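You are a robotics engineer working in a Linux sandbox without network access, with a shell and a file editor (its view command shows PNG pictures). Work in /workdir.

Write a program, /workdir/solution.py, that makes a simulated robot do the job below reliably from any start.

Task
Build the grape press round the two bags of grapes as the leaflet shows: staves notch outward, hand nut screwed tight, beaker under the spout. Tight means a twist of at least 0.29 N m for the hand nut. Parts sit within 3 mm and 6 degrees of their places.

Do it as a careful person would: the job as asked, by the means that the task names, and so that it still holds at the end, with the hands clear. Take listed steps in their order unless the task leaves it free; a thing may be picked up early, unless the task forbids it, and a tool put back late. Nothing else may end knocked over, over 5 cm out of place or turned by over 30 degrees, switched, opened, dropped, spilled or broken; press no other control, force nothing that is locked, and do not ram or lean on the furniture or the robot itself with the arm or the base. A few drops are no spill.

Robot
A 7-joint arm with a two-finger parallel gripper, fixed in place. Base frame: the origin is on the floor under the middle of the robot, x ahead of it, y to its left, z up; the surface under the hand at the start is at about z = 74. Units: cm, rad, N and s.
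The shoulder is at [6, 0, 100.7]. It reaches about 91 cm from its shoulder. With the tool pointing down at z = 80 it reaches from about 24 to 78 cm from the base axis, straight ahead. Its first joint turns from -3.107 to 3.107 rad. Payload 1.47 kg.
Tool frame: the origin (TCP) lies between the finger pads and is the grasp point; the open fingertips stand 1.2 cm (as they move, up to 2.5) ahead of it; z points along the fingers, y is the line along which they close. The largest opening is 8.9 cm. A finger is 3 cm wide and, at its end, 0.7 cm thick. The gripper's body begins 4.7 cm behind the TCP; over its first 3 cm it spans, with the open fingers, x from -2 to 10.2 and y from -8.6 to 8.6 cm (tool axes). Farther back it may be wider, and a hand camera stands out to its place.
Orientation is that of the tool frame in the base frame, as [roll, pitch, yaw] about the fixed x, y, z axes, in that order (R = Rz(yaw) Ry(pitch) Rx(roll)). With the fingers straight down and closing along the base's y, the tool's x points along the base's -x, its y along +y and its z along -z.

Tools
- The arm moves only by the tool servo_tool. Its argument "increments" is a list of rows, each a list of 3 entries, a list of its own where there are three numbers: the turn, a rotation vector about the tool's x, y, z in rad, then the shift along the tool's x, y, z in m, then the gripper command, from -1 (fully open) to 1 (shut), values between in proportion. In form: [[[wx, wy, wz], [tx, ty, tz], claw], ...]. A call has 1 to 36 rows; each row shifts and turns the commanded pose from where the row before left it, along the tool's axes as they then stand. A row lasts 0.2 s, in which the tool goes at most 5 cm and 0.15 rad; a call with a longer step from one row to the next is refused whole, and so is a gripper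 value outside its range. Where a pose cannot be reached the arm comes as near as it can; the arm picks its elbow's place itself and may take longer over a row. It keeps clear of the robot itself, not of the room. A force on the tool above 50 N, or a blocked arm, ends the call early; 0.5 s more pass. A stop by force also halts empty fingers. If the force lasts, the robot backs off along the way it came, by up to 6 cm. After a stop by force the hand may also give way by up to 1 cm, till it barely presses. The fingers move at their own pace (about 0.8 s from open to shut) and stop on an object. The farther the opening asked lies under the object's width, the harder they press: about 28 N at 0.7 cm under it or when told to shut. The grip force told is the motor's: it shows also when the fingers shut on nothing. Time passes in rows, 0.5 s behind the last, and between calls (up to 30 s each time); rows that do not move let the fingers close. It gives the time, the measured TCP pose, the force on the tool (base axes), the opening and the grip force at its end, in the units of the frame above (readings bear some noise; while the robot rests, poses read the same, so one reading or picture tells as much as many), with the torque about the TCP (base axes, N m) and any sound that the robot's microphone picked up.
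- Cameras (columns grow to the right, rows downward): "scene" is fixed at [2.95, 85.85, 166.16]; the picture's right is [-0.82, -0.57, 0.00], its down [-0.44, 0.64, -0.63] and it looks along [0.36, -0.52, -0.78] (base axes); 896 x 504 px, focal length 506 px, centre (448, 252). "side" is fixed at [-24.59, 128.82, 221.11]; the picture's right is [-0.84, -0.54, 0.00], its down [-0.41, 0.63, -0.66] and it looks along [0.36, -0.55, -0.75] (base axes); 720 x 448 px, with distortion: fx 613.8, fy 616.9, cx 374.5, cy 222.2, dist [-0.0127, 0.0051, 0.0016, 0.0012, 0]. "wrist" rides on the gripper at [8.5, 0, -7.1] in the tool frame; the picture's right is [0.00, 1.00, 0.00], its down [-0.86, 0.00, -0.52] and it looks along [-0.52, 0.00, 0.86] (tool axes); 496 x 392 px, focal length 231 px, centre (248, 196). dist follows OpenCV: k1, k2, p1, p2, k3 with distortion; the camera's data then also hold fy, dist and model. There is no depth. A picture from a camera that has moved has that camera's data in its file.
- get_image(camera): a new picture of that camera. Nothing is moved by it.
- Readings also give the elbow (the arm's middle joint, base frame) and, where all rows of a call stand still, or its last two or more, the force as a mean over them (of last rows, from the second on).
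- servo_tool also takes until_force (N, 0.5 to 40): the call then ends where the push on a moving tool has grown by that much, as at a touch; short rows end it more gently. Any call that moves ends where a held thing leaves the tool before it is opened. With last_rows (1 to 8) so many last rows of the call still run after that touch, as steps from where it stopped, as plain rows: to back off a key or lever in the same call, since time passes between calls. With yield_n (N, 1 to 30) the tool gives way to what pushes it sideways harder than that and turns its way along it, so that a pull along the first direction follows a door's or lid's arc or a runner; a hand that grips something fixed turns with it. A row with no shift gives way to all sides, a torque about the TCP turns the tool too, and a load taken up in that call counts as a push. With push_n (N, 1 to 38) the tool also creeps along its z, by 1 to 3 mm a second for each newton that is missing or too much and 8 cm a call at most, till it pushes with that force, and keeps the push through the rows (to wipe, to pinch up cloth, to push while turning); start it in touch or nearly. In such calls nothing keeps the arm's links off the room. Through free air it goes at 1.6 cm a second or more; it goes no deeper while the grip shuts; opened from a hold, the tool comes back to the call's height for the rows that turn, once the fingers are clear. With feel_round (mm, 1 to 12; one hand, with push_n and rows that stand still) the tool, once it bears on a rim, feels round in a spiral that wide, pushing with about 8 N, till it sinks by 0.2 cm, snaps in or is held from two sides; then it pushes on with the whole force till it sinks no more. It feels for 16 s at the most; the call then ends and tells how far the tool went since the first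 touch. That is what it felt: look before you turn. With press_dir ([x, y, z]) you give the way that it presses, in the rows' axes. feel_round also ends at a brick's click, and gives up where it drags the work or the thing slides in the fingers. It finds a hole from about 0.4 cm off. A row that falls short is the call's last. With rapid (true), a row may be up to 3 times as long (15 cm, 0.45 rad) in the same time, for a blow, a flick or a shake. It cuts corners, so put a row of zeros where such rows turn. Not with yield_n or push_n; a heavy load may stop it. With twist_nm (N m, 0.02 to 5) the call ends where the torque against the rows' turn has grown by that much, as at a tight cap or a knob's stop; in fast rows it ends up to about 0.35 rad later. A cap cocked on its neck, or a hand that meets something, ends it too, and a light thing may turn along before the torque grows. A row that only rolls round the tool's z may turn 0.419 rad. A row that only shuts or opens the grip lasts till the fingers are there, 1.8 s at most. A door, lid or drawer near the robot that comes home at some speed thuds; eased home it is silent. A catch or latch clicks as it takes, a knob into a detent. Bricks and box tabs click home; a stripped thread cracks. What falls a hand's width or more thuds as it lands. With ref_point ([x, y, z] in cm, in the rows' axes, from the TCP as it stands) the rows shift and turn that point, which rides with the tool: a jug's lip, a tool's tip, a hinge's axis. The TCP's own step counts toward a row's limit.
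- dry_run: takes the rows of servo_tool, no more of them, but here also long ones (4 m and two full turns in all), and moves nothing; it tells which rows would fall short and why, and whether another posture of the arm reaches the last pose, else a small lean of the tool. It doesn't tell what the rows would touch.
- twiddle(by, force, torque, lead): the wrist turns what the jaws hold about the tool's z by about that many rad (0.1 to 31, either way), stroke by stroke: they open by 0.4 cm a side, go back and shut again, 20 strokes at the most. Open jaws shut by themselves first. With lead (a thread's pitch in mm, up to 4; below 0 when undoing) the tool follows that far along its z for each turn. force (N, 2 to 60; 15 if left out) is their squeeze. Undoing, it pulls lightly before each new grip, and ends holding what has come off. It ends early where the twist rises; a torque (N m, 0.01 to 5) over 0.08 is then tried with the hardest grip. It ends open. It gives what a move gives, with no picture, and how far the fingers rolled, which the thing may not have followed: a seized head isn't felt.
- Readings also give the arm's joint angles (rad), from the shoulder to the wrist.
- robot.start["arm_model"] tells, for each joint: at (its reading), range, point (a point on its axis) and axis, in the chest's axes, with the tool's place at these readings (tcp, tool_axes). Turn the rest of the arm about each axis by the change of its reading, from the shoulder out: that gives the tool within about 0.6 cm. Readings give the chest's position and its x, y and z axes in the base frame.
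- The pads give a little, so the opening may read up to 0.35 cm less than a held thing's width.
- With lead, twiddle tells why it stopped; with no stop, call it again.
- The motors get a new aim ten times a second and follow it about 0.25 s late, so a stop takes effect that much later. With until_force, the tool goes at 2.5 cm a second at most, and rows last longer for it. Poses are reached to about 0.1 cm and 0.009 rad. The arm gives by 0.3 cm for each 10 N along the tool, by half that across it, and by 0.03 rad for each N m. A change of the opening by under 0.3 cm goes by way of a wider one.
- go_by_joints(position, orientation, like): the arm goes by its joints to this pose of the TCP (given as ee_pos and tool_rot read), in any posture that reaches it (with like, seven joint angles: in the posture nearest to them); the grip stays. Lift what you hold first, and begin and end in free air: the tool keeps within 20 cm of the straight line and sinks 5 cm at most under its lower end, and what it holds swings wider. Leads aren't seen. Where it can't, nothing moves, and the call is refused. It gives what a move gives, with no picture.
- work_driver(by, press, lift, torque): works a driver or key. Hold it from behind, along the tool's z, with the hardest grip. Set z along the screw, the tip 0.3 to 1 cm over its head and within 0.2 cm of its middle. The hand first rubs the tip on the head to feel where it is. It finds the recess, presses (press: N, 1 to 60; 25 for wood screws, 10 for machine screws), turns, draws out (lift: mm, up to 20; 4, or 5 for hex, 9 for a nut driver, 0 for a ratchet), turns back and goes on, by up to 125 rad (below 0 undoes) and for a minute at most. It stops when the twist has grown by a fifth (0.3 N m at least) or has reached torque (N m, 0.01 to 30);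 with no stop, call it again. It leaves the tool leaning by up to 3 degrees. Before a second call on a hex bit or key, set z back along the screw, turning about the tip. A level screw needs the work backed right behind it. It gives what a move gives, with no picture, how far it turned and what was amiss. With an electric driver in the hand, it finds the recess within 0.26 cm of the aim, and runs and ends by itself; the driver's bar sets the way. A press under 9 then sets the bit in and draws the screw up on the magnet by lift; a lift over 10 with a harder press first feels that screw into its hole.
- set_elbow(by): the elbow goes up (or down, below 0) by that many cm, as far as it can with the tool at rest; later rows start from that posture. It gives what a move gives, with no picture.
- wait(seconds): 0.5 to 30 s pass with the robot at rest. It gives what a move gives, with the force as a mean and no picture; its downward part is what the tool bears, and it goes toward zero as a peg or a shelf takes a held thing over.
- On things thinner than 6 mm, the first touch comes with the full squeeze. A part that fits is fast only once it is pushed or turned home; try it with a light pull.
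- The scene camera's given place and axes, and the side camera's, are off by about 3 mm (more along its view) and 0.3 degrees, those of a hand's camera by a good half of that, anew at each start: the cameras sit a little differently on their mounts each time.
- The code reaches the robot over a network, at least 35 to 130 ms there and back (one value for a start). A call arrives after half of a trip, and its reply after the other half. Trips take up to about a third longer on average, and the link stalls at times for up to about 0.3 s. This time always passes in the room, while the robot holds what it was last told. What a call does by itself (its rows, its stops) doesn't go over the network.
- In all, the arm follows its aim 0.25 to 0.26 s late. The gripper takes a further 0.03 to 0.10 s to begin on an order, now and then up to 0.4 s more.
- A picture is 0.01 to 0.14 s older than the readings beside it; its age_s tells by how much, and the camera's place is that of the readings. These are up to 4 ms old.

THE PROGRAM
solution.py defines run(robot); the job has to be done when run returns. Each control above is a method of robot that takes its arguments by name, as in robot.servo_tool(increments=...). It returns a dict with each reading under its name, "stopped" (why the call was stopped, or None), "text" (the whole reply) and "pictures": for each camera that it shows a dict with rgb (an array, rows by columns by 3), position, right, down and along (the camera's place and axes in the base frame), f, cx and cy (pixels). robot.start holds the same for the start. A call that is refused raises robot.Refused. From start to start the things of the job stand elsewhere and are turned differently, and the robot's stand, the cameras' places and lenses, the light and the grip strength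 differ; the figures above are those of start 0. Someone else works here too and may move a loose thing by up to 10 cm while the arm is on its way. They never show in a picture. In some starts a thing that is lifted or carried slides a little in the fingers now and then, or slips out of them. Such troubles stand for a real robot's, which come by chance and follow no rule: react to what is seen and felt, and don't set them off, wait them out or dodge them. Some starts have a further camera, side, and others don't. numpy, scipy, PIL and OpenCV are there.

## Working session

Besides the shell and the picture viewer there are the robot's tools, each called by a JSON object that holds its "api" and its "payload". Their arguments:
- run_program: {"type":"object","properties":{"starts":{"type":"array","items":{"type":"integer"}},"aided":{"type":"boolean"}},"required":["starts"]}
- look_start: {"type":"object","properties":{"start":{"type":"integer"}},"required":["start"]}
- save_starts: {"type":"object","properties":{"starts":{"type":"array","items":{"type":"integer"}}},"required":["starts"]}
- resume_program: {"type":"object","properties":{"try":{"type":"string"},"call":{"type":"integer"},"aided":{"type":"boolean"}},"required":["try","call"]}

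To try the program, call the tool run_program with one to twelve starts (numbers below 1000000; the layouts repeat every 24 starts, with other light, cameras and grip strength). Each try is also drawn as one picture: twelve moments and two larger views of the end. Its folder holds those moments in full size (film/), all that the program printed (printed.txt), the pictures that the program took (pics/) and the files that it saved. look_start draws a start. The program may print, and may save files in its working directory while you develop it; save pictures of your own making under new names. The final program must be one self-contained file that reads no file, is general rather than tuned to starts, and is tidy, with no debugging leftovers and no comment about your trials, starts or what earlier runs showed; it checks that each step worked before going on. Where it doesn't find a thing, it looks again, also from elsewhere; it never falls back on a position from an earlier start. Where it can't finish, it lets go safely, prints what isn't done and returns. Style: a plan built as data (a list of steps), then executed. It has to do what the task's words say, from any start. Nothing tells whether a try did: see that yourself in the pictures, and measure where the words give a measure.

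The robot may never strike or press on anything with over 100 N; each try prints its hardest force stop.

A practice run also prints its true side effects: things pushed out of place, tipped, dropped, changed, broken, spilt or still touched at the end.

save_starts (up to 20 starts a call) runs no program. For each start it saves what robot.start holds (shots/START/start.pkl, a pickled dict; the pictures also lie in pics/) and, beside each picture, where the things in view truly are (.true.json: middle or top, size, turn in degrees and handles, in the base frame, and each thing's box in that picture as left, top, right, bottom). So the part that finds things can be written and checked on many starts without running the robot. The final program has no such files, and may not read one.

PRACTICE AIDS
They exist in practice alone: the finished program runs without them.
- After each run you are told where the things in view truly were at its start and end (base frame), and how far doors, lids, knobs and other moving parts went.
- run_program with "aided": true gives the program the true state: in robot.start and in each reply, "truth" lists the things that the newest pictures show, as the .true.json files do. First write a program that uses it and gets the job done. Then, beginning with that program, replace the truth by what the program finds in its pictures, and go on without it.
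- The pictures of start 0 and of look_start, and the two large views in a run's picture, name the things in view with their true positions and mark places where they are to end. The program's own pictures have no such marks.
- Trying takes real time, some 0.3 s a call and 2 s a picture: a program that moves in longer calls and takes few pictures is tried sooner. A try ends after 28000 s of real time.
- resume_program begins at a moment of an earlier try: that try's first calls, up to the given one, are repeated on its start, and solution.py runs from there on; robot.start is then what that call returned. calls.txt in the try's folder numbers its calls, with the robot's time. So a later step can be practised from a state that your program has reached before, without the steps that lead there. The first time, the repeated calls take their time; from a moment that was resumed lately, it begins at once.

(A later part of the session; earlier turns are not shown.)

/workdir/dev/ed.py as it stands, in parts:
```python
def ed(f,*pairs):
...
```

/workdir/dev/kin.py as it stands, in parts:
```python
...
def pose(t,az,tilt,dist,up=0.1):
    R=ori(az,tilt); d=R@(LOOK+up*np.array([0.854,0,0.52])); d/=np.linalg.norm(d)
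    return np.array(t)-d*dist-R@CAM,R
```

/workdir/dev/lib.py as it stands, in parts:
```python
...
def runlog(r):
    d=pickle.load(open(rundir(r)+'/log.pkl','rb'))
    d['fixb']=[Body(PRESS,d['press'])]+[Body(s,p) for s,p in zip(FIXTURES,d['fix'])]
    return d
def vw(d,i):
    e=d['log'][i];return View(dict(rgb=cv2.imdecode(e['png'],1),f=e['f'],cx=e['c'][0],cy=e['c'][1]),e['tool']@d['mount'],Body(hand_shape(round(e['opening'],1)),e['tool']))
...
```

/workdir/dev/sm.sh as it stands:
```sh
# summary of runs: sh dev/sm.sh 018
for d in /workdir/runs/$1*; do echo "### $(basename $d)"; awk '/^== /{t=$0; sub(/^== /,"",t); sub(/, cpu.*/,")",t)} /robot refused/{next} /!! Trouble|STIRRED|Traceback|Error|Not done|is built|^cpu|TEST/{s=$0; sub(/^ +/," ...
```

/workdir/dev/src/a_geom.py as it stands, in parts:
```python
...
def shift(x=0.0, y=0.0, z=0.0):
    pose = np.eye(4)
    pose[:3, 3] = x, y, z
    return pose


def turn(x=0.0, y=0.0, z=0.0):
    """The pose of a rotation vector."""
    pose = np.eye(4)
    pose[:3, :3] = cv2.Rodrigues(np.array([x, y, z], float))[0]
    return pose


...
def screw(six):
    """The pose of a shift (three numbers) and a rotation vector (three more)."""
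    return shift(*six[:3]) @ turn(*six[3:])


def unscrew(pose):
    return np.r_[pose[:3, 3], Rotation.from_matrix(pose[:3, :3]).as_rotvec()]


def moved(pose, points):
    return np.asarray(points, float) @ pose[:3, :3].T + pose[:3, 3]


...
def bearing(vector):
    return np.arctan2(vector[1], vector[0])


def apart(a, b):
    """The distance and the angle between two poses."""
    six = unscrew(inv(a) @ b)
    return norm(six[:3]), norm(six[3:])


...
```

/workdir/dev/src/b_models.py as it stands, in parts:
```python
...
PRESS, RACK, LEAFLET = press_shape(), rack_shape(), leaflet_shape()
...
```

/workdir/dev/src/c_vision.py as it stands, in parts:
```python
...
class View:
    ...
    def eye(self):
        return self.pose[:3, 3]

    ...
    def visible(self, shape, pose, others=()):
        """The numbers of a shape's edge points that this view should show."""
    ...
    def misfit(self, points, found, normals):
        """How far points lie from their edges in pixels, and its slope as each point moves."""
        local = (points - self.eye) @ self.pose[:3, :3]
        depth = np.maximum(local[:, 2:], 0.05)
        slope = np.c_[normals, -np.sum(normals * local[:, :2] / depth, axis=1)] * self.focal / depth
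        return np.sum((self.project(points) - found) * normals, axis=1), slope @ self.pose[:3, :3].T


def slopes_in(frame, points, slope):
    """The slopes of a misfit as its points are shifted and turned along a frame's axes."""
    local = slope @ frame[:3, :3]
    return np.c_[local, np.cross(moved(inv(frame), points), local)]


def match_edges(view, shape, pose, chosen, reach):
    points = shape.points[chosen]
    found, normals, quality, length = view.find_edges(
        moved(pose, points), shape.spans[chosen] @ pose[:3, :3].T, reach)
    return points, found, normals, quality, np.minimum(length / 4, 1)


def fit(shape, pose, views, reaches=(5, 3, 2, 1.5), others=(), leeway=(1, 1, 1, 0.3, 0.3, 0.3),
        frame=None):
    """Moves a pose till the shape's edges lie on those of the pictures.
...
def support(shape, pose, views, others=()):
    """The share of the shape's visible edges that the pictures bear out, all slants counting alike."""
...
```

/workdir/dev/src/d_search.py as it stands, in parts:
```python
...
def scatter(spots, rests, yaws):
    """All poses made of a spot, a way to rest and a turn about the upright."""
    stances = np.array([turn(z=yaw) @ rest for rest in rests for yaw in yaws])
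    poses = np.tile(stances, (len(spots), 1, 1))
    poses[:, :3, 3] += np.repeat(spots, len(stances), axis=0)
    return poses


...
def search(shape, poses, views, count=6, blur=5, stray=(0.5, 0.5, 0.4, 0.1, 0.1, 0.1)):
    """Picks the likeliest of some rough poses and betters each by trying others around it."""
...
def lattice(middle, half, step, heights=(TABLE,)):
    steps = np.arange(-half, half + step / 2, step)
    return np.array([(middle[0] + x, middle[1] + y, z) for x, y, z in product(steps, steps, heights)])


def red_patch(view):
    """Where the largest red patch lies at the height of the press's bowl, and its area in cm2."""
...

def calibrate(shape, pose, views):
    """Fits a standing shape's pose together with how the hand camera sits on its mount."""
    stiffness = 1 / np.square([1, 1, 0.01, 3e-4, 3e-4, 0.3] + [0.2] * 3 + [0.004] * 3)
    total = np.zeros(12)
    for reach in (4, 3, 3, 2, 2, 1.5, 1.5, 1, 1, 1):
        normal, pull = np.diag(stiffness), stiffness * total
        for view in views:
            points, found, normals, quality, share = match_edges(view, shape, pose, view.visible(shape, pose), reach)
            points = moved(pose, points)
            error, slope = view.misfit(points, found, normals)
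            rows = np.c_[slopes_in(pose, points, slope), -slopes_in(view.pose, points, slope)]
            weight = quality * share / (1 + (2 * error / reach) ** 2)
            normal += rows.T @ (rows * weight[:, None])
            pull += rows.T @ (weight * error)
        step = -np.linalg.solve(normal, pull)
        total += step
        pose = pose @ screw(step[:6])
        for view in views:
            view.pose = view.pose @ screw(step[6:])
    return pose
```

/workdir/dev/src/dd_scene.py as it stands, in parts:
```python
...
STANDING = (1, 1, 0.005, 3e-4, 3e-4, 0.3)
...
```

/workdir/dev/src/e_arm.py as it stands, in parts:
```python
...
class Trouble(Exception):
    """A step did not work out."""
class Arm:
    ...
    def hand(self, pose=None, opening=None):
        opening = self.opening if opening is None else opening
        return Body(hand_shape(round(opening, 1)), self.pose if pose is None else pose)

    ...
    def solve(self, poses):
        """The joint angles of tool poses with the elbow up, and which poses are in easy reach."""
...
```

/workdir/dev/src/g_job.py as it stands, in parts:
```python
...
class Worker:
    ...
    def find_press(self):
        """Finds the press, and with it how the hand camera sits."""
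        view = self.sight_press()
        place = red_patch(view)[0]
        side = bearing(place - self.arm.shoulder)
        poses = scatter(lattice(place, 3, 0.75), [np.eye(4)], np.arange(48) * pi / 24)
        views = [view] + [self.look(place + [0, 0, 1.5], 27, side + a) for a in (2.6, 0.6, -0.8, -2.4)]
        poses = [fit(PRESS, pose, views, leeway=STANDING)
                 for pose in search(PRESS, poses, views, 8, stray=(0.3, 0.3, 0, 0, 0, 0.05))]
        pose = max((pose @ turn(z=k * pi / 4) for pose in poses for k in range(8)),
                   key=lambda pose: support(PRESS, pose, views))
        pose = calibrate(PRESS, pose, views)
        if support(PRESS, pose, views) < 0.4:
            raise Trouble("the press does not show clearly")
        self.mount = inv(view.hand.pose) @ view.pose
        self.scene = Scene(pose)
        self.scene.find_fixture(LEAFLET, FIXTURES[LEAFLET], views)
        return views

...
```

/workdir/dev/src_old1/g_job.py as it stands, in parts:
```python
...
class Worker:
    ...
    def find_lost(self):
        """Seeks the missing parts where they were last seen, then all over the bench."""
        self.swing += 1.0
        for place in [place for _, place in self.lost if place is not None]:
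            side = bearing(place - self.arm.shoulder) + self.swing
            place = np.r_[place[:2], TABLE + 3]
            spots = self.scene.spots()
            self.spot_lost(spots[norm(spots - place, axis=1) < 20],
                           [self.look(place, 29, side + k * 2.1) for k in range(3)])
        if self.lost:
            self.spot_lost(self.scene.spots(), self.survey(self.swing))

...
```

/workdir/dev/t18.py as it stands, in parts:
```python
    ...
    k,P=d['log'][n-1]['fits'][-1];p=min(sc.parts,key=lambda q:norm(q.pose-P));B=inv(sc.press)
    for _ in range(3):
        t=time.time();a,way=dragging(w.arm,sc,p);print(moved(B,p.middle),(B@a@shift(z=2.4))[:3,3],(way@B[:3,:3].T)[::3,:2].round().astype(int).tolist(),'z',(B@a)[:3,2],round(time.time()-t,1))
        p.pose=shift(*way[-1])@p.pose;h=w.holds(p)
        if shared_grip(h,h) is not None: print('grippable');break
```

```bash
cd /workdir/dev; export OMP_NUM_THREADS=1 OPENBLAS_NUM_THREADS=1; cat > t28.py <<'EOF'
from lib import *
np.set_printoptions(precision=3,suppress=True,linewidth=200)
def load(r):
    d=runlog(r);L=d['log']
    n=next(i for i in range(1,len(L)) if norm(inv(L[i]['tool'])@L[i]['cam']-inv(L[0]['tool'])@L[0]['cam'])>1e-6)
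    m0=inv(L[0]['tool'])@L[0]['cam']
    return d,n,m0
def views_of(d,idx,m):
    V=[vw(d,i) for i in idx]
    for v in V: v.pose=v.hand.pose@m
    return V
def rough(views):
    place = red_patch(views[0])[0]
    poses = scatter(lattice(place, 3, 0.75), [np.eye(4)], np.arange(48) * pi / 24)
    poses = [fit(PRESS, pose, views, leeway=STANDING) for pose in search(PRESS, poses, views, 8, stray=(0.3, 0.3, 0, 0, 0, 0.05))]
    return max((pose @ turn(z=k * pi / 4) for pose in poses for k in range(8)), key=lambda pose: support(PRESS, pose, views))
if __name__=='__main__':
  for r in sorted(glob.glob('/workdir/runs/02[256]_start*')):
    r=r.split('/')[-1]
    try: d,n,m0=load(r)
    except Exception as e: print(r,e);continue
    V=views_of(d,range(n-5,n),m0)
    P=rough(V);s0=support(PRESS,P,V)
    Q=calibrate(PRESS,P,V)
    print(r,n,'rough',P[:2,3],'%.2f'%s0,'cal',Q[:3,3],'%.3f'%support(PRESS,Q,V),[round(support(PRESS,Q,[v]),2) for v in V],'mount',unscrew(inv(m0)@inv(V[0].hand.pose)@V[0].pose)*[1,1,1,100,100,100],'logged',d['press'][:2,3])
EOF
python t28.py; cat src/b_models.py | head -60
```

```text
022_start48 5 rough [46.254 32.658] 0.48 cal [46.475 32.823 73.999] 0.693 [np.float64(0.64), np.float64(0.67), np.float64(0.73), np.float64(0.73), np.float64(0.67)] mount [ 0.43  -0.087 -0.257 -0.436 -0.602  0.588] logged [46.475 32.823]
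022_start49 5 rough [56.033 -9.963] 0.59 cal [56.079 -9.696 74.001] 0.899 [np.float64(0.86), np.float64(0.89), np.float64(0.91), np.float64(0.92), np.float64(0.89)] mount [ 0.021 -0.213 -0.263  0.093 -0.132 -0.196] logged [56.079 -9.696]
022_start50 5 rough [34.347 45.319] 0.67 cal [34.425 45.47  73.995] 0.893 [np.float64(0.88), np.float64(0.87), np.float64(0.91), np.float64(0.91), np.float64(0.88)] mount [ 0.082 -0.104  0.102 -0.221  0.284  0.086] logged [34.425 45.47 ]
022_start51 5 rough [56.496 22.814] 0.79 cal [56.479 22.824 74.005] 0.883 [np.float64(0.84), np.float64(0.87), np.float64(0.9), np.float64(0.91), np.float64(0.88)] mount [-0.014 -0.165  0.128 -0.23  -0.018 -0.068] logged [56.479 22.824]
022_start52 5 rough [ 59.589 -27.447] 0.72 cal [ 59.602 -27.374  74.004] 0.874 [np.float64(0.85), np.float64(0.89), np.float64(0.88), np.float64(0.89), np.float64(0.84)] mount [-0.041 -0.087 -0.13  -0.088 -0.165  0.42 ] logged [ 59.602 -27.374]
022_start53 5 rough [51.644 32.998] 0.64 cal [51.5   32.831 73.997] 0.891 [np.float64(0.87), np.float64(0.88), np.float64(0.9), np.float64(0.91), np.float64(0.88)] mount [-0.138  0.052  0.062  0.074 -0.408  0.274] logged [51.5   32.831]
022_start54 5 rough [ 49.057 -23.691] 0.61 cal [ 49.015 -23.825  73.983] 0.798 [np.float64(0.78), np.float64(0.79), np.float64(0.82), np.float64(0.83), np.float64(0.77)] mount [ 0.043  0.054  0.066 -0.297 -0.077 -0.123] logged [ 49.015 -23.825]
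022_start55 5 rough [ 55.945 -23.705] 0.66 cal [ 56.053 -23.81   73.998] 0.837 [np.float64(0.8), np.float64(0.83), np.float64(0.86), np.float64(0.86), np.float64(0.82)] mount [ 0.06  -0.032  0.048 -0.191  0.4   -0.172] logged [ 56.053 -23.81 ]
025_start56 5 rough [51.335 27.965] 0.66 cal [51.468 27.837 73.985] 0.890 [np.float64(0.86), np.float64(0.88), np.float64(0.89), np.float64(0.92), np.float64(0.88)] mount [ 0.077  0.138  0.055 -0.174 -0.108  0.007] logged [51.468 27.837]
025_start57 5 rough [ 52.566 -13.235] 0.67 cal [ 52.527 -13.228  73.995] 0.761 [np.float64(0.73), np.float64(0.75), np.float64(0.81), np.float64(0.78), np.float64(0.72)] mount [-0.079  0.018 -0.086 -0.155 -0.005 -0.142] logged [ 52.527 -13.228]
025_start58 5 rough [ 59.606 -27.376] 0.76 cal [ 59.601 -27.364  74.004] 0.855 [np.float64(0.81), np.float64(0.85), np.float64(0.88), np.float64(0.88), np.float64(0.83)] mount [ 0.078 -0.142  0.199 -0.466 -0.365  0.297] logged [ 59.601 -27.364]
025_start59 5 rough [34.43  45.481] 0.77 cal [34.428 45.473 73.993] 0.869 [np.float64(0.83), np.float64(0.84), np.float64(0.89), np.float64(0.9), np.float64(0.86)] mount [-0.082 -0.057  0.202  0.022  0.139  0.042] logged [34.428 45.473]
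025_start60 5 rough [46.574 22.992] 0.60 cal [46.478 22.82  73.989] 0.795 [np.float64(0.77), np.float64(0.77), np.float64(0.82), np.float64(0.83), np.float64(0.77)] mount [-0.07   0.108 -0.038 -0.01  -0.517  0.291] logged [46.478 22.82 ]
025_start61 5 rough [51.56  22.644] 0.65 cal [51.481 22.832 74.003] 0.871 [np.float64(0.83), np.float64(0.85), np.float64(0.9), np.float64(0.89), np.float64(0.86)] mount [-0.021 -0.214 -0.221 -0.242 -0.043  0.189] logged [51.481 22.832]
025_start62 5 rough [51.617 32.862] 0.68 cal [51.491 32.829 73.99 ] 0.886 [np.float64(0.87), np.float64(0.86), np.float64(0.91), np.float64(0.9), np.float64(0.87)] mount [-0.035  0.033 -0.122  0.082 -0.496  0.474] logged [51.491 32.829]
025_start63 5 rough [ 52.596 -27.11 ] 0.56 cal [ 52.53  -27.371  73.994] 0.831 [np.float64(0.78), np.float64(0.82), np.float64(0.86), np.float64(0.86), np.float64(0.81)] mount [ 0.06   0.155  0.262 -0.153 -0.199 -0.06 ] logged [ 52.53  -27.371]
026_start64 5 rough [46.644 37.487] 0.54 cal [46.55  37.703 74.014] 0.687 [np.float64(0.83), np.float64(0.83), np.float64(0.87), np.float64(0.44), np.float64(0.49)] mount [ 0.098 -0.132 -0.079  0.279 -0.09   0.084] logged [46.55  37.703]
026_start65 5 rough [56.444 17.841] 0.72 cal [56.466 17.831 73.994] 0.789 [np.float64(0.76), np.float64(0.78), np.float64(0.83), np.float64(0.79), np.float64(0.77)] mount [ 0.033  0.     0.015 -0.161  0.088 -0.079] logged [56.466 17.831]
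026_start66 5 rough [56.727 17.846] 0.58 cal [56.509 17.794 73.991] 0.880 [np.float64(0.84), np.float64(0.87), np.float64(0.9), np.float64(0.9), np.float64(0.88)] mount [-0.151 -0.014 -0.307 -0.208 -0.357  0.366] logged [56.509 17.794]
026_start67 5 rough [56.514 28.005] 0.59 cal [56.492 27.844 73.992] 0.868 [np.float64(0.84), np.float64(0.85), np.float64(0.89), np.float64(0.9), np.float64(0.85)] mount [ 0.024  0.125 -0.187 -0.328 -0.51   0.572] logged [56.492 27.844]
026_start68 5 rough [ 59.645 -20.091] 0.57 cal [ 59.616 -20.29   73.994] 0.841 [np.float64(0.8), np.float64(0.82), np.float64(0.88), np.float64(0.87), np.float64(0.82)] mount [ 0.047  0.102  0.144 -0.286 -0.288  0.672] logged [ 59.616 -20.29 ]
026_start69 5 rough [66.577 17.734] 0.61 cal [66.501 17.847 73.999] 0.871 [np.float64(0.79), np.float64(0.89), np.float64(0.88), np.float64(0.9), np.float64(0.87)] mount [-0.057 -0.111 -0.347  0.04   0.2    0.208] logged [66.501 17.847]
026_start70 5 rough [ 52.666 -19.86 ] 0.50 cal [ 52.595 -20.121  73.973] 0.716 [np.float64(0.86), np.float64(0.85), np.float64(0.81), np.float64(0.52), np.float64(0.55)] mount [-0.167  0.085 -0.014 -0.618  0.274 -0.082] logged [ 52.595 -20.121]
026_start71 5 rough [ 55.829 -23.509] 0.49 cal [ 56.019 -23.675  73.987] 0.650 [np.float64(0.76), np.float64(0.7), np.float64(0.84), np.float64(0.51), np.float64(0.45)] mount [ 0.011 -0.067 -0.1   -0.349  0.917  0.015] logged [ 56.019 -23.675]


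# ---------------------------------------------------------------- models of the things

TABLE = 74.0
BOARD = 1.1
DOWN = np.diag([1.0, -1, -1, 1])


def drum(radius, *heights, count=32):
    return level(circle(radius, count), *heights)


def ring_shape(radius, hole, height):
    return Shape([drum(radius, 0, height)], outline(drum(hole, height, count=16))
                 + outline(drum(hole, 0, count=16), (0, 0, -1)))


def press_shape():
    """The base of the press. Its origin is on the table under the spindle, x toward the spout."""
    rims = [circle(radius, 24, pi / 24) for radius in (8.3, 7.93)]
    lines = outline(level(octagon(6.29), 9.2)) + outline(level(octagon(4.66), 9.16))
    lines += outline(level(rectangle(-8.78, 14.39, -8.59, 8.59), BOARD))
    lines += outline(drum(0.48, 21.03, count=12))
    for rim in rims:
        lines += outline(level(rim, 8.82), closed=False)
    lines += outline(drum(2.93, BOARD + 0.42) + [11.3, 0, 0])
    strokes = [[[8.1, side * 1.11, 8.82], [10.3, side * 1.11, 7.74]] for side in (-1, 1)]
    bulk = [box(-8.8, 14.4, -8.6, 8.6, 0, BOARD), drum(4.6, 0, 1.8, count=12), drum(3.2, 0, 7, count=8),
            level(rims[0], 6.9, 7.3), box(-4.7, 4.7, -0.58, 0.58, 7, 8.75),
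            np.vstack([drum(0.6, 7, 20.85, count=12), drum(0.48, 21.03, count=12)]),
            np.vstack([box(7.9, 8, -1.1, 1.1, 6.9, 8.8), box(10.3, 10.4, -1.1, 1.1, 6.9, 7.7)])]
    for k in range(8):
        spin = turn(z=k * pi / 4)
        strokes += [moved(spin, [[x, -1.6, z], [x, 1.6, z]]) for x, z in ((5.91, 9.2), (4.98, 9.16))]
        strokes += [moved(spin, [[5, y, 9.16], [5.8, y, 9.16]]) for y in (-1.73, 1.73)]
        bulk.append(moved(spin, level(np.vstack([octagon(6.29)[:2], octagon(4.68)[:2]]), 7, 9.16)))
        bulk.append(moved(spin, level(np.vstack([rims[0][:4], rims[1][:4:3]]), 7, 8.82)))
    for stroke in strokes:
        lines += outline(np.array(stroke), closed=False)
    return Shape(lines=lines, bulk=bulk, step=0.5)


def rack_shape():
    """The rack on its board. Its origin is on the table amid the eight pockets."""
    rails, lines = [], outline(level(rectangle(-13, 13, -6.3, 23.6), BOARD))
    for y in (-3.1, 3.1):
        rails += [box(-12, 12, y + side * 0.56, y + side * 1.29, BOARD, 3.3) for side in (-1, 1)]
        for x, half in product((-6.2, 0, 6.2), (0.59, 1.29)):
            lines += outline(level(rectangle(x - half, x + half, y - 0.56, y + 0.56), 3.3))[1::2]
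    return Shape(rails, lines, [box(-13, 13, -6.3, 23.6, 0, BOARD)], step=0.8)


def leaflet_shape():
    lean = turn(x=1.06)
    sheet = moved(lean, level(rectangle(-21, 21, 0.8, 30.6), 0))
    return Shape(lines=outline(sheet, lean[:3, 2]), bulk=[np.vstack([sheet, sheet * [1, 1, 0]])], step=1)


def bag_shape():
```

```bash
cd /workdir/dev; export OMP_NUM_THREADS=1 OPENBLAS_NUM_THREADS=1; cat > t29.py <<'EOF'
from t28 import *
def calibrate2(shape, pose, views):
    """Fits a standing shape's pose together with how the hand camera sits on its mount."""
    nearby = [shift(x, y) @ pose for x, y in product((-0.4, 0, 0.4), repeat=2)]
    matches = []
    for view in views:
        own = max((fit(shape, start, [view], (3, 2, 2, 1.5), leeway=(1,1,1,.02,.02,.03)) for start in nearby), key=lambda own: support(shape, own, [view]))
        matches.append(match_edges(view, shape, own, view.visible(shape, own), 1.5))
        OWN.append(support(shape,own,[view]))
    stiffness = 1 / np.square([1, 1, 0.01, 3e-4, 3e-4, 0.3] + [0.2] * 3 + [0.004] * 3)
    total = np.zeros(12)
    for k,reach in enumerate((20, 6, 2, 1.5, 1.5, 1, 1, 1)):
        normal, pull = np.diag(stiffness), stiffness * total
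        if k>2: matches=[match_edges(view, shape, pose, view.visible(shape, pose), reach) for view in views]
        for view, (points, found, normals, quality, share) in zip(views, matches):
            points = moved(pose, points)
            error, slope = view.misfit(points, found, normals)
            rows = np.c_[slopes_in(pose, points, slope), -slopes_in(view.pose, points, slope)]
            weight = quality * share / (1 + (2 * error / reach) ** 2)
            normal += rows.T @ (rows * weight[:, None])
            pull += rows.T @ (weight * error)
        step = -np.linalg.solve(normal, pull)
        total += step
        pose = pose @ screw(step[:6])
        for view in views:
            view.pose = view.pose @ screw(step[6:])
    return pose
if __name__=='__main__':
  rng=np.random.default_rng(0)
  for r in sorted(glob.glob('/workdir/runs/02[256]_start*'))[int(sys.argv[1])::2]:
    r=r.split('/')[-1]
    d,n,m0=load(r)
    V=views_of(d,range(n-5,n),m0)
    P=rough(V);OWN=[];t=time.time()
    Q=calibrate2(PRESS,P,V)
    print(r,'cal',Q[:3,3],'%.3f'%support(PRESS,Q,V),np.array([support(PRESS,Q,[v]) for v in V]).round(2),np.round(OWN,2),'mount',unscrew(inv(m0)@inv(V[0].hand.pose)@V[0].pose)*[1,1,1,100,100,100],'logged',d['press'][:2,3],'%.1fs'%(time.time()-t))
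EOF
(python t29.py 0 > /tmp/a0 & python t29.py 1 > /tmp/a1; wait); sort /tmp/a0 /tmp/a1
```

```text
022_start48 cal [46.476 32.824 73.999] 0.693 [0.64 0.67 0.74 0.74 0.67] [0.67 0.68 0.76 0.74 0.66] mount [ 0.435 -0.085 -0.251 -0.418 -0.604  0.567] logged [46.475 32.823] 0.9s
022_start49 cal [56.079 -9.696 74.001] 0.899 [0.86 0.89 0.91 0.92 0.89] [0.89 0.9  0.92 0.92 0.9 ] mount [ 0.021 -0.213 -0.263  0.092 -0.132 -0.195] logged [56.079 -9.696] 0.9s
022_start50 cal [34.425 45.47  73.995] 0.893 [0.88 0.87 0.91 0.91 0.88] [0.88 0.88 0.92 0.92 0.88] mount [ 0.082 -0.104  0.102 -0.221  0.284  0.086] logged [34.425 45.47 ] 1.0s
022_start51 cal [56.479 22.824 74.005] 0.883 [0.84 0.87 0.9  0.91 0.88] [0.84 0.88 0.91 0.91 0.89] mount [-0.015 -0.165  0.128 -0.229 -0.018 -0.068] logged [56.479 22.824] 0.9s
022_start52 cal [ 59.602 -27.374  74.004] 0.874 [0.85 0.89 0.88 0.89 0.84] [0.87 0.89 0.89 0.89 0.84] mount [-0.041 -0.087 -0.13  -0.088 -0.165  0.42 ] logged [ 59.602 -27.374] 0.9s
022_start53 cal [51.5   32.831 73.997] 0.891 [0.87 0.88 0.9  0.91 0.88] [0.87 0.89 0.91 0.91 0.89] mount [-0.138  0.052  0.062  0.074 -0.408  0.275] logged [51.5   32.831] 0.9s
022_start54 cal [ 49.015 -23.825  73.983] 0.798 [0.78 0.79 0.82 0.83 0.77] [0.78 0.81 0.86 0.84 0.77] mount [ 0.043  0.054  0.066 -0.297 -0.077 -0.124] logged [ 49.015 -23.825] 0.9s
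022_start55 cal [ 56.053 -23.81   73.998] 0.837 [0.79 0.83 0.86 0.86 0.82] [0.8  0.84 0.87 0.86 0.82] mount [ 0.06  -0.032  0.048 -0.191  0.401 -0.172] logged [ 56.053 -23.81 ] 0.9s
025_start56 cal [51.468 27.837 73.985] 0.890 [0.86 0.88 0.89 0.92 0.88] [0.87 0.89 0.9  0.92 0.9 ] mount [ 0.075  0.135  0.056 -0.184 -0.102  0.012] logged [51.468 27.837] 1.0s
025_start57 cal [ 52.527 -13.228  73.995] 0.761 [0.73 0.75 0.81 0.78 0.72] [0.73 0.76 0.82 0.78 0.71] mount [-0.079  0.018 -0.085 -0.153 -0.007 -0.14 ] logged [ 52.527 -13.228] 0.9s
025_start58 cal [ 59.601 -27.364  74.004] 0.855 [0.81 0.85 0.88 0.88 0.83] [0.82 0.87 0.89 0.88 0.83] mount [ 0.078 -0.142  0.199 -0.466 -0.366  0.297] logged [ 59.601 -27.364] 1.0s
025_start59 cal [34.428 45.473 73.993] 0.869 [0.83 0.84 0.89 0.9  0.86] [0.85 0.86 0.91 0.91 0.87] mount [-0.082 -0.057  0.202  0.022  0.139  0.042] logged [34.428 45.473] 0.9s
025_start60 cal [46.478 22.82  73.989] 0.795 [0.77 0.77 0.82 0.83 0.77] [0.78 0.77 0.84 0.84 0.78] mount [-0.07   0.108 -0.038 -0.009 -0.519  0.291] logged [46.478 22.82 ] 0.9s
025_start61 cal [51.481 22.832 74.003] 0.871 [0.83 0.85 0.9  0.89 0.86] [0.84 0.86 0.91 0.89 0.86] mount [-0.021 -0.214 -0.221 -0.242 -0.043  0.189] logged [51.481 22.832] 1.0s
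025_start62 cal [51.491 32.829 73.99 ] 0.886 [0.87 0.86 0.91 0.9  0.87] [0.87 0.88 0.92 0.91 0.89] mount [-0.034  0.033 -0.122  0.083 -0.496  0.474] logged [51.491 32.829] 1.0s
025_start63 cal [ 52.53  -27.372  73.994] 0.831 [0.78 0.82 0.86 0.86 0.81] [0.81 0.84 0.87 0.87 0.83] mount [ 0.058  0.154  0.261 -0.164 -0.193 -0.054] logged [ 52.53  -27.371] 0.9s
026_start64 cal [46.494 37.819 73.997] 0.849 [0.83 0.83 0.87 0.85 0.86] [0.83 0.84 0.88 0.85 0.86] mount [ 0.147 -0.26  -0.109  0.245 -0.062 -0.109] logged [46.55  37.703] 1.0s
026_start65 cal [56.466 17.831 73.994] 0.789 [0.76 0.78 0.83 0.79 0.77] [0.77 0.78 0.83 0.8  0.77] mount [ 0.034  0.001  0.016 -0.16   0.088 -0.079] logged [56.466 17.831] 1.0s
026_start66 cal [56.509 17.794 73.991] 0.880 [0.84 0.87 0.9  0.9  0.88] [0.85 0.89 0.91 0.9  0.88] mount [-0.151 -0.014 -0.307 -0.208 -0.357  0.366] logged [56.509 17.794] 0.9s
026_start67 cal [56.492 27.844 73.992] 0.868 [0.84 0.85 0.89 0.9  0.85] [0.85 0.85 0.89 0.9  0.86] mount [ 0.023  0.125 -0.187 -0.328 -0.51   0.572] logged [56.492 27.844] 1.0s
026_start68 cal [ 59.616 -20.29   73.994] 0.841 [0.8  0.82 0.88 0.87 0.82] [0.82 0.85 0.88 0.88 0.83] mount [ 0.046  0.101  0.144 -0.293 -0.286  0.672] logged [ 59.616 -20.29 ] 0.9s
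026_start69 cal [66.501 17.848 73.999] 0.871 [0.79 0.89 0.88 0.9  0.87] [0.85 0.89 0.89 0.91 0.88] mount [-0.057 -0.111 -0.347  0.039  0.2    0.209] logged [66.501 17.847] 0.9s
026_start70 cal [ 52.541 -20.282  73.994] 0.894 [0.86 0.9  0.9  0.91 0.89] [0.86 0.9  0.91 0.58 0.9 ] mount [-0.117  0.325  0.031 -0.361  0.107 -0.096] logged [ 52.595 -20.121] 1.1s
026_start71 cal [ 56.08  -23.843  74.   ] 0.815 [0.76 0.78 0.87 0.85 0.79] [0.77 0.79 0.88 0.85 0.5 ] mount [ 0.178  0.09  -0.098 -0.219  0.858 -0.272] logged [ 56.019 -23.675] 0.9s
```

```bash
cd /workdir/dev; export OMP_NUM_THREADS=1 OPENBLAS_NUM_THREADS=1; cp -r src src_old5; cat ed.py; python - <<'EOF'
from ed import ed
s=open('src/d_search.py').read()
i=s.index('def calibrate(')
s=s[:i]+'''def pair_edges(shape, pose, view):
    """Pairs a shape's edges with those of one picture, whose camera may be a little off."""
    poses = [fit(shape, shift(x, y) @ pose, [view], (3, 2, 2, 1.5), leeway=(1, 1, 1, 0.02, 0.02, 0.03))
             for x, y in product(np.linspace(-1.2, 1.2, 7), repeat=2)]
    pose = max(poses, key=lambda pose: support(shape, pose, [view]))
    return match_edges(view, shape, pose, view.visible(shape, pose), 1.5)


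def calibrate(shape, pose, views):
    """Fits a standing shape's pose together with how the hand camera sits on its mount."""
    stiffness = 1 / np.square([1, 1, 0.01, 3e-4, 3e-4, 0.3] + [0.2] * 3 + [0.004] * 3)
    total, matches = np.zeros(12), [pair_edges(shape, pose, view) for view in views]
    for reach in (20, 6, 3, 1.5, 1.5, 1.5, 1, 1, 1):
        if reach < 2:
            matches = [match_edges(view, shape, pose, view.visible(shape, pose), reach) for view in views]
        normal, pull = np.diag(stiffness), stiffness * total
        for view, (points, found, normals, quality, share) in zip(views, matches):
            points = moved(pose, points)
            error, slope = view.misfit(points, found, normals)
            rows = np.c_[slopes_in(pose, points, slope), -slopes_in(view.pose, points, slope)]
            weight = quality * share / (1 + (2 * error / reach) ** 2)
            normal += rows.T @ (rows * weight[:, None])
            pull += rows.T @ (weight * error)
        step = -np.linalg.solve(normal, pull)
        total += step
        pose = pose @ screw(step[:6])
        for view in views:
            view.pose = view.pose @ screw(step[6:])
    return pose
'''
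open('src/d_search.py','w').write(s)
EOF
cat > t29.py <<'EOF'
from t28 import *
rng=np.random.default_rng(int(sys.argv[1]))
for r in sorted(glob.glob('/workdir/runs/02[256]_start*'))[int(sys.argv[1])::2]:
    r=r.split('/')[-1]
    d,n,m0=load(r);out=[]
    for k in range(5):
        V=views_of(d,range(n-5,n),m0 if k==0 else m1@screw(rng.normal(size=6)*[.3,.3,.45,.006,.006,.006]))
        P=rough(V);t=time.time()
        Q=calibrate(PRESS,P,V);s=np.array([support(PRESS,Q,[v]) for v in V])
        if k==0: m1=inv(V[0].hand.pose)@V[0].pose;Q0=Q
        out.append('%.2f/%.2f d%.3f'%(s.min(),s.max(),apart(Q,Q0)[0]))
    print(r,Q0[:2,3],out,'%.1fs'%(time.time()-t),flush=True)
EOF
(python t29.py 0 > /tmp/a0 & python t29.py 1 > /tmp/a1; wait); sort /tmp/a0 /tmp/a1
```

```text
def ed(f,*pairs):
    p='/workdir/dev/src/'+f+'.py' if '.' not in f else '/workdir/dev/'+f;s=open(p).read()
    for a,b in zip(pairs[::2],pairs[1::2]):
        if isinstance(a,tuple):
            i=s.index(a[0]);j=s.index(a[1],i+1) if a[1] else len(s);s=s[:i]+b+s[j:]
        else:
            assert s.count(a)==1,(s.count(a),a);s=s.replace(a,b)
    open(p,'w').write(s)
022_start48 [46.476 32.824] ['0.64/0.74 d0.000', '0.65/0.73 d0.007', '0.65/0.74 d0.010', '0.65/0.73 d0.006', '0.65/0.73 d0.008'] 4.5s
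022_start49 [56.079 -9.696] ['0.86/0.92 d0.000', '0.86/0.92 d0.001', '0.86/0.92 d0.001', '0.86/0.92 d0.001', '0.86/0.92 d0.009'] 4.7s
022_start50 [34.425 45.47 ] ['0.87/0.91 d0.000', '0.87/0.91 d0.001', '0.87/0.91 d0.006', '0.87/0.91 d0.006', '0.87/0.91 d0.003'] 4.3s
022_start51 [56.479 22.824] ['0.84/0.91 d0.000', '0.84/0.91 d0.015', '0.84/0.91 d0.017', '0.84/0.91 d0.016', '0.84/0.91 d0.020'] 4.4s
022_start52 [ 59.602 -27.374] ['0.84/0.89 d0.000', '0.84/0.89 d0.002', '0.84/0.89 d0.008', '0.84/0.89 d0.009', '0.84/0.89 d0.002'] 4.3s
022_start53 [51.5   32.831] ['0.87/0.91 d0.000', '0.87/0.91 d0.001', '0.87/0.91 d0.003', '0.87/0.91 d0.002', '0.87/0.91 d0.002'] 4.2s
022_start54 [ 49.015 -23.825] ['0.77/0.83 d0.000', '0.77/0.83 d0.002', '0.77/0.83 d0.005', '0.77/0.83 d0.003', '0.77/0.83 d0.005'] 4.0s
022_start55 [ 56.053 -23.81 ] ['0.79/0.86 d0.000', '0.79/0.87 d0.003', '0.80/0.86 d0.001', '0.79/0.86 d0.002', '0.79/0.87 d0.004'] 4.1s
025_start56 [51.468 27.837] ['0.86/0.92 d0.000', '0.86/0.92 d0.005', '0.86/0.92 d0.002', '0.86/0.92 d0.009', '0.86/0.92 d0.003'] 4.4s
025_start57 [ 52.527 -13.228] ['0.72/0.81 d0.000', '0.72/0.81 d0.003', '0.71/0.81 d0.003', '0.72/0.81 d0.003', '0.72/0.81 d0.004'] 4.1s
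025_start58 [ 59.601 -27.364] ['0.81/0.88 d0.000', '0.82/0.88 d0.003', '0.82/0.89 d0.002', '0.82/0.88 d0.005', '0.81/0.88 d0.004'] 4.3s
025_start59 [34.428 45.473] ['0.83/0.90 d0.000', '0.48/0.90 d0.142', '0.83/0.90 d0.005', '0.83/0.90 d0.003', '0.83/0.90 d0.005'] 4.2s
025_start60 [46.478 22.82 ] ['0.77/0.83 d0.000', '0.77/0.83 d0.004', '0.77/0.83 d0.003', '0.77/0.83 d0.004', '0.77/0.83 d0.001'] 4.2s
025_start61 [51.481 22.832] ['0.83/0.90 d0.000', '0.83/0.90 d0.007', '0.83/0.90 d0.003', '0.83/0.90 d0.000', '0.83/0.90 d0.001'] 4.7s
025_start62 [51.491 32.829] ['0.86/0.91 d0.000', '0.86/0.91 d0.005', '0.86/0.91 d0.004', '0.86/0.91 d0.001', '0.86/0.91 d0.006'] 4.8s
025_start63 [ 52.53  -27.372] ['0.78/0.86 d0.000', '0.78/0.86 d0.001', '0.79/0.86 d0.001', '0.78/0.86 d0.002', '0.78/0.86 d0.001'] 5.1s
026_start64 [46.494 37.819] ['0.83/0.87 d0.000', '0.83/0.87 d0.007', '0.83/0.87 d0.002', '0.83/0.87 d0.003', '0.83/0.87 d0.003'] 4.4s
026_start65 [56.466 17.831] ['0.76/0.83 d0.000', '0.76/0.83 d0.002', '0.75/0.83 d0.001', '0.76/0.83 d0.005', '0.76/0.83 d0.002'] 4.3s
026_start66 [56.509 17.794] ['0.84/0.90 d0.000', '0.84/0.90 d0.004', '0.84/0.90 d0.003', '0.84/0.90 d0.007', '0.49/0.86 d0.171'] 4.4s
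026_start67 [56.492 27.844] ['0.84/0.90 d0.000', '0.84/0.90 d0.005', '0.84/0.90 d0.009', '0.84/0.90 d0.002', '0.84/0.90 d0.007'] 4.1s
026_start68 [ 59.616 -20.29 ] ['0.80/0.88 d0.000', '0.79/0.88 d0.001', '0.79/0.88 d0.004', '0.79/0.88 d0.002', '0.79/0.88 d0.004'] 4.2s
026_start69 [66.501 17.847] ['0.79/0.90 d0.000', '0.78/0.91 d0.002', '0.79/0.90 d0.003', '0.79/0.90 d0.008', '0.79/0.90 d0.003'] 5.2s
026_start70 [ 52.541 -20.282] ['0.86/0.91 d0.000', '0.86/0.91 d0.007', '0.86/0.91 d0.005', '0.86/0.91 d0.006', '0.86/0.91 d0.007'] 5.2s
026_start71 [ 56.08  -23.843] ['0.76/0.87 d0.000', '0.76/0.87 d0.004', '0.75/0.87 d0.006', '0.76/0.87 d0.002', '0.76/0.87 d0.004'] 4.9s
```

```bash
cd /workdir/dev; export OMP_NUM_THREADS=1 OPENBLAS_NUM_THREADS=1; python - <<'EOF'
from ed import ed
ed('g_job','''        pose = calibrate(PRESS, pose, views)
        if support(PRESS, pose, views) < 0.4:
            raise Trouble("the press does not show clearly")
''','''        for _ in range(3):
            pose = calibrate(PRESS, pose, views)
            shown = [support(PRESS, pose, [each]) for each in views]
            if min(shown) > max(0.4, 0.78 * max(shown)):
                break
        else:
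            self.swing += 0.4
            raise Trouble("the press does not show clearly")
''','''        side = bearing(place - self.arm.shoulder)
        poses = scatter''','''        side = bearing(place - self.arm.shoulder) + self.swing
        poses = scatter''')
EOF
sed -i 's/        Q=calibrate(PRESS,P,V);s=np.array(\[support(PRESS,Q,\[v\]) for v in V\])/        Q=P\n        for it in range(3):\n            Q=calibrate(PRESS,Q,V);s=np.array([support(PRESS,Q,[v]) for v in V])\n            if s.min()>.78*s.max(): break\n            out.append("again")/' t29.py
(python t29.py 0 > /tmp/a0 & python t29.py 1 > /tmp/a1; wait); sort /tmp/a0 /tmp/a1 | grep again
```

```text
025_start59 [34.428 45.473] ['0.83/0.90 d0.000', 'again', '0.83/0.90 d0.012', '0.83/0.90 d0.005', '0.83/0.90 d0.003', '0.83/0.90 d0.005'] 4.1s
026_start66 [56.509 17.794] ['0.84/0.90 d0.000', '0.84/0.90 d0.004', '0.84/0.90 d0.003', '0.84/0.90 d0.007', 'again', '0.84/0.90 d0.004'] 8.2s
```

```bash
cd /workdir/dev; sh sm.sh 026_start67; grep -n "== bag" ../runs/026_start67/printed.txt; awk '/^== bag 2 \/1/,/^== stave 1/' ../runs/026_start67/printed.txt | grep -v PIC | cut -c1-170 | head -120
```

```text
### 026_start67
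  bag 1 /1 (call 52): the bag does not go in
  hand nut /2 (call 727): The press is built and the hand nut is tight.
  hand nut /2 (call 727): cpu 133
76:== bag 1 /1 (call 52, cpu 39)
164:== bag 1 /2 (call 120, cpu 45)
214:== bag 1 /3 (call 159, cpu 52)
224:== bag 2 /1 (call 167, cpu 53)
256:== bag 2 /2 (call 192, cpu 58)
== bag 2 /1 (call 167, cpu 53)
  #168 go_by  t272 T[40.09 7.24 14.72] u345,153v y118.9 F[-0.3  0.6 -0.6] o4.07  
  #170 go_by  t274 T[47.36 5.22 14.76] u-219,313v y29.7 F[ 0.2 -0.5  0.5] o4.07  
    examine bag: [44.42 8.60 1.11] u-0,0 y-4.6 trust 0.78 lead 10 moved [0.02 0.01] each [0.77 0.77]
    grip bag w 3.8 [47.25 8.37 6.76] u-258,21v y-4.6 tip [2.21 0.   3.29] cost 1.97 way [[0.0, 0.0, 4.0]]
  #172 servo3  t279 T[47.39 5.24 14.76] u-219,312v y30.0 F[-0.4  0.  -0.7] o5.39  
  #173 go_by  t281 T[48.46 8.32 11.07] u-254,24v y-4.6 F[ 0.5 -0.5  0.2] o5.39  
  #175 servo9 u6 t283 T[47.20 8.37 6.74] u-254,24v y-4.5 F[-0.2 -0.5  0.2] o5.39  
  #176 servo3  t285 T[47.21 8.36 6.76] u-261,22v y-4.5 F[-0.5  0.8  1.2] o3.67  
  #177 servo8 u14 t287 L[44.50 8.62 5.05] u-1,-1 y-4.5 F[-0.7  0.3 -1.1] o3.67  
  #178 go_by  t288 L[44.53 8.60 8.49] u-1,-1 y-4.5 F[-0.5  1.  -1.2] o3.67  
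  #179 go_by  t289 L[44.51 8.59 8.52] u-1,-1 y-4.5 F[ 0.5  0.3 -1.1] o3.67  
    held: change [-0.004, -0.003, 0.046, 0.0, 0.004, 0.003] 0.6851944678279034 [44.51 8.60 8.47] u-6,-0 y-4.7
    put bag [0.00 -2.67 7.20] u-0,0 y180.0
  #181 go_by  t291 L[44.51 8.61 23.47] u-5,1 y-4.7 F[-0.7 -0.1 -1.6] o3.67  
  #182 go_by  t294 L[-0.04 -4.17 23.55] u0,5 y-180.0 F[-0.4  0.  -2.1] o3.67  
  #183 go_by  t295 L[-0.02 -4.15 13.18] u-3,-1 y179.9 F[-0.7  0.7 -1.6] o3.67  
    held: change [-0.004, -0.004, 0.018, 0.003, -0.003, -0.001] 0.7383127048345444 [-0.00 -4.16 13.17] u-6,2 y179.9
  #185 servo7 u6 t297 L[0.01 -3.69 9.87] u4,-1 y179.9 F[-0.4 -0.8 -1.4] o3.67  
  #186 servo3 u6 t298 L[0.02 -2.65 9.73] u4,-1 y179.9 F[ 0.1 -1.5 -1.4] o3.67  
    held: change [-0.021, -0.012, 0.042, 0.007, -0.005, -0.004] 0.7729699787812558 [0.07 -2.69 9.70] u-1,7 y180.0
  #188 servo1 u10 t300 L[0.05 -2.71 9.69] u-1,7 y180.0 F[ 0.   0.3 -1.2] o3.67  
  #189 servo22 u8 t304 L[-0.06 -2.63 7.12] u-1,2 y179.9 F[ 0.2 -0.3 -0.4] o3.67 STOP stopped in row 22: touch 
  #190 servo3  t306 T[-2.92 -2.61 12.87] u259,8v y179.9 F[ 0.  -0.6 -0.2] o4.11  
  #191 servo9 u14 t308 T[-2.96 -2.70 16.83] u259,8v y179.9 F[-0.5 -0.6 -0.2] o4.11  
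  #192 servo6 u14 t310 T[-2.86 -4.17 18.86] u259,8v y179.9 F[-0.1  0.2  0.7] o4.11  
== bag 2 /2 (call 192, cpu 58)
  #193 go_by  t311 T[-2.89 -4.17 26.25] u257,10v y179.9 F[-0.3 -0.3 -0.1] o4.11  
  #194 go_by  t313 T[-0.67 -8.97 27.15] u9,553v y167.7 F[-0.3  0.4 -0.6] o4.11  
  #195 go_by  t314 T[-0.74 -9.00 19.78] u10,552v y167.7 F[ 0.  -1.7 -0.2] o4.11  
  #197 go_by  t317 T[5.03 -10.31 20.52] u-482,266v y73.1 F[-0.4  0.  -0.6] o4.11  
    examine bag: [-0.06 -2.69 7.16] u1,-0 y-179.4 trust 0.79 lead 10 moved [0.07 0.01] each [0.77 0.74]
== stave 1 /1 (call 198, cpu 59)
```

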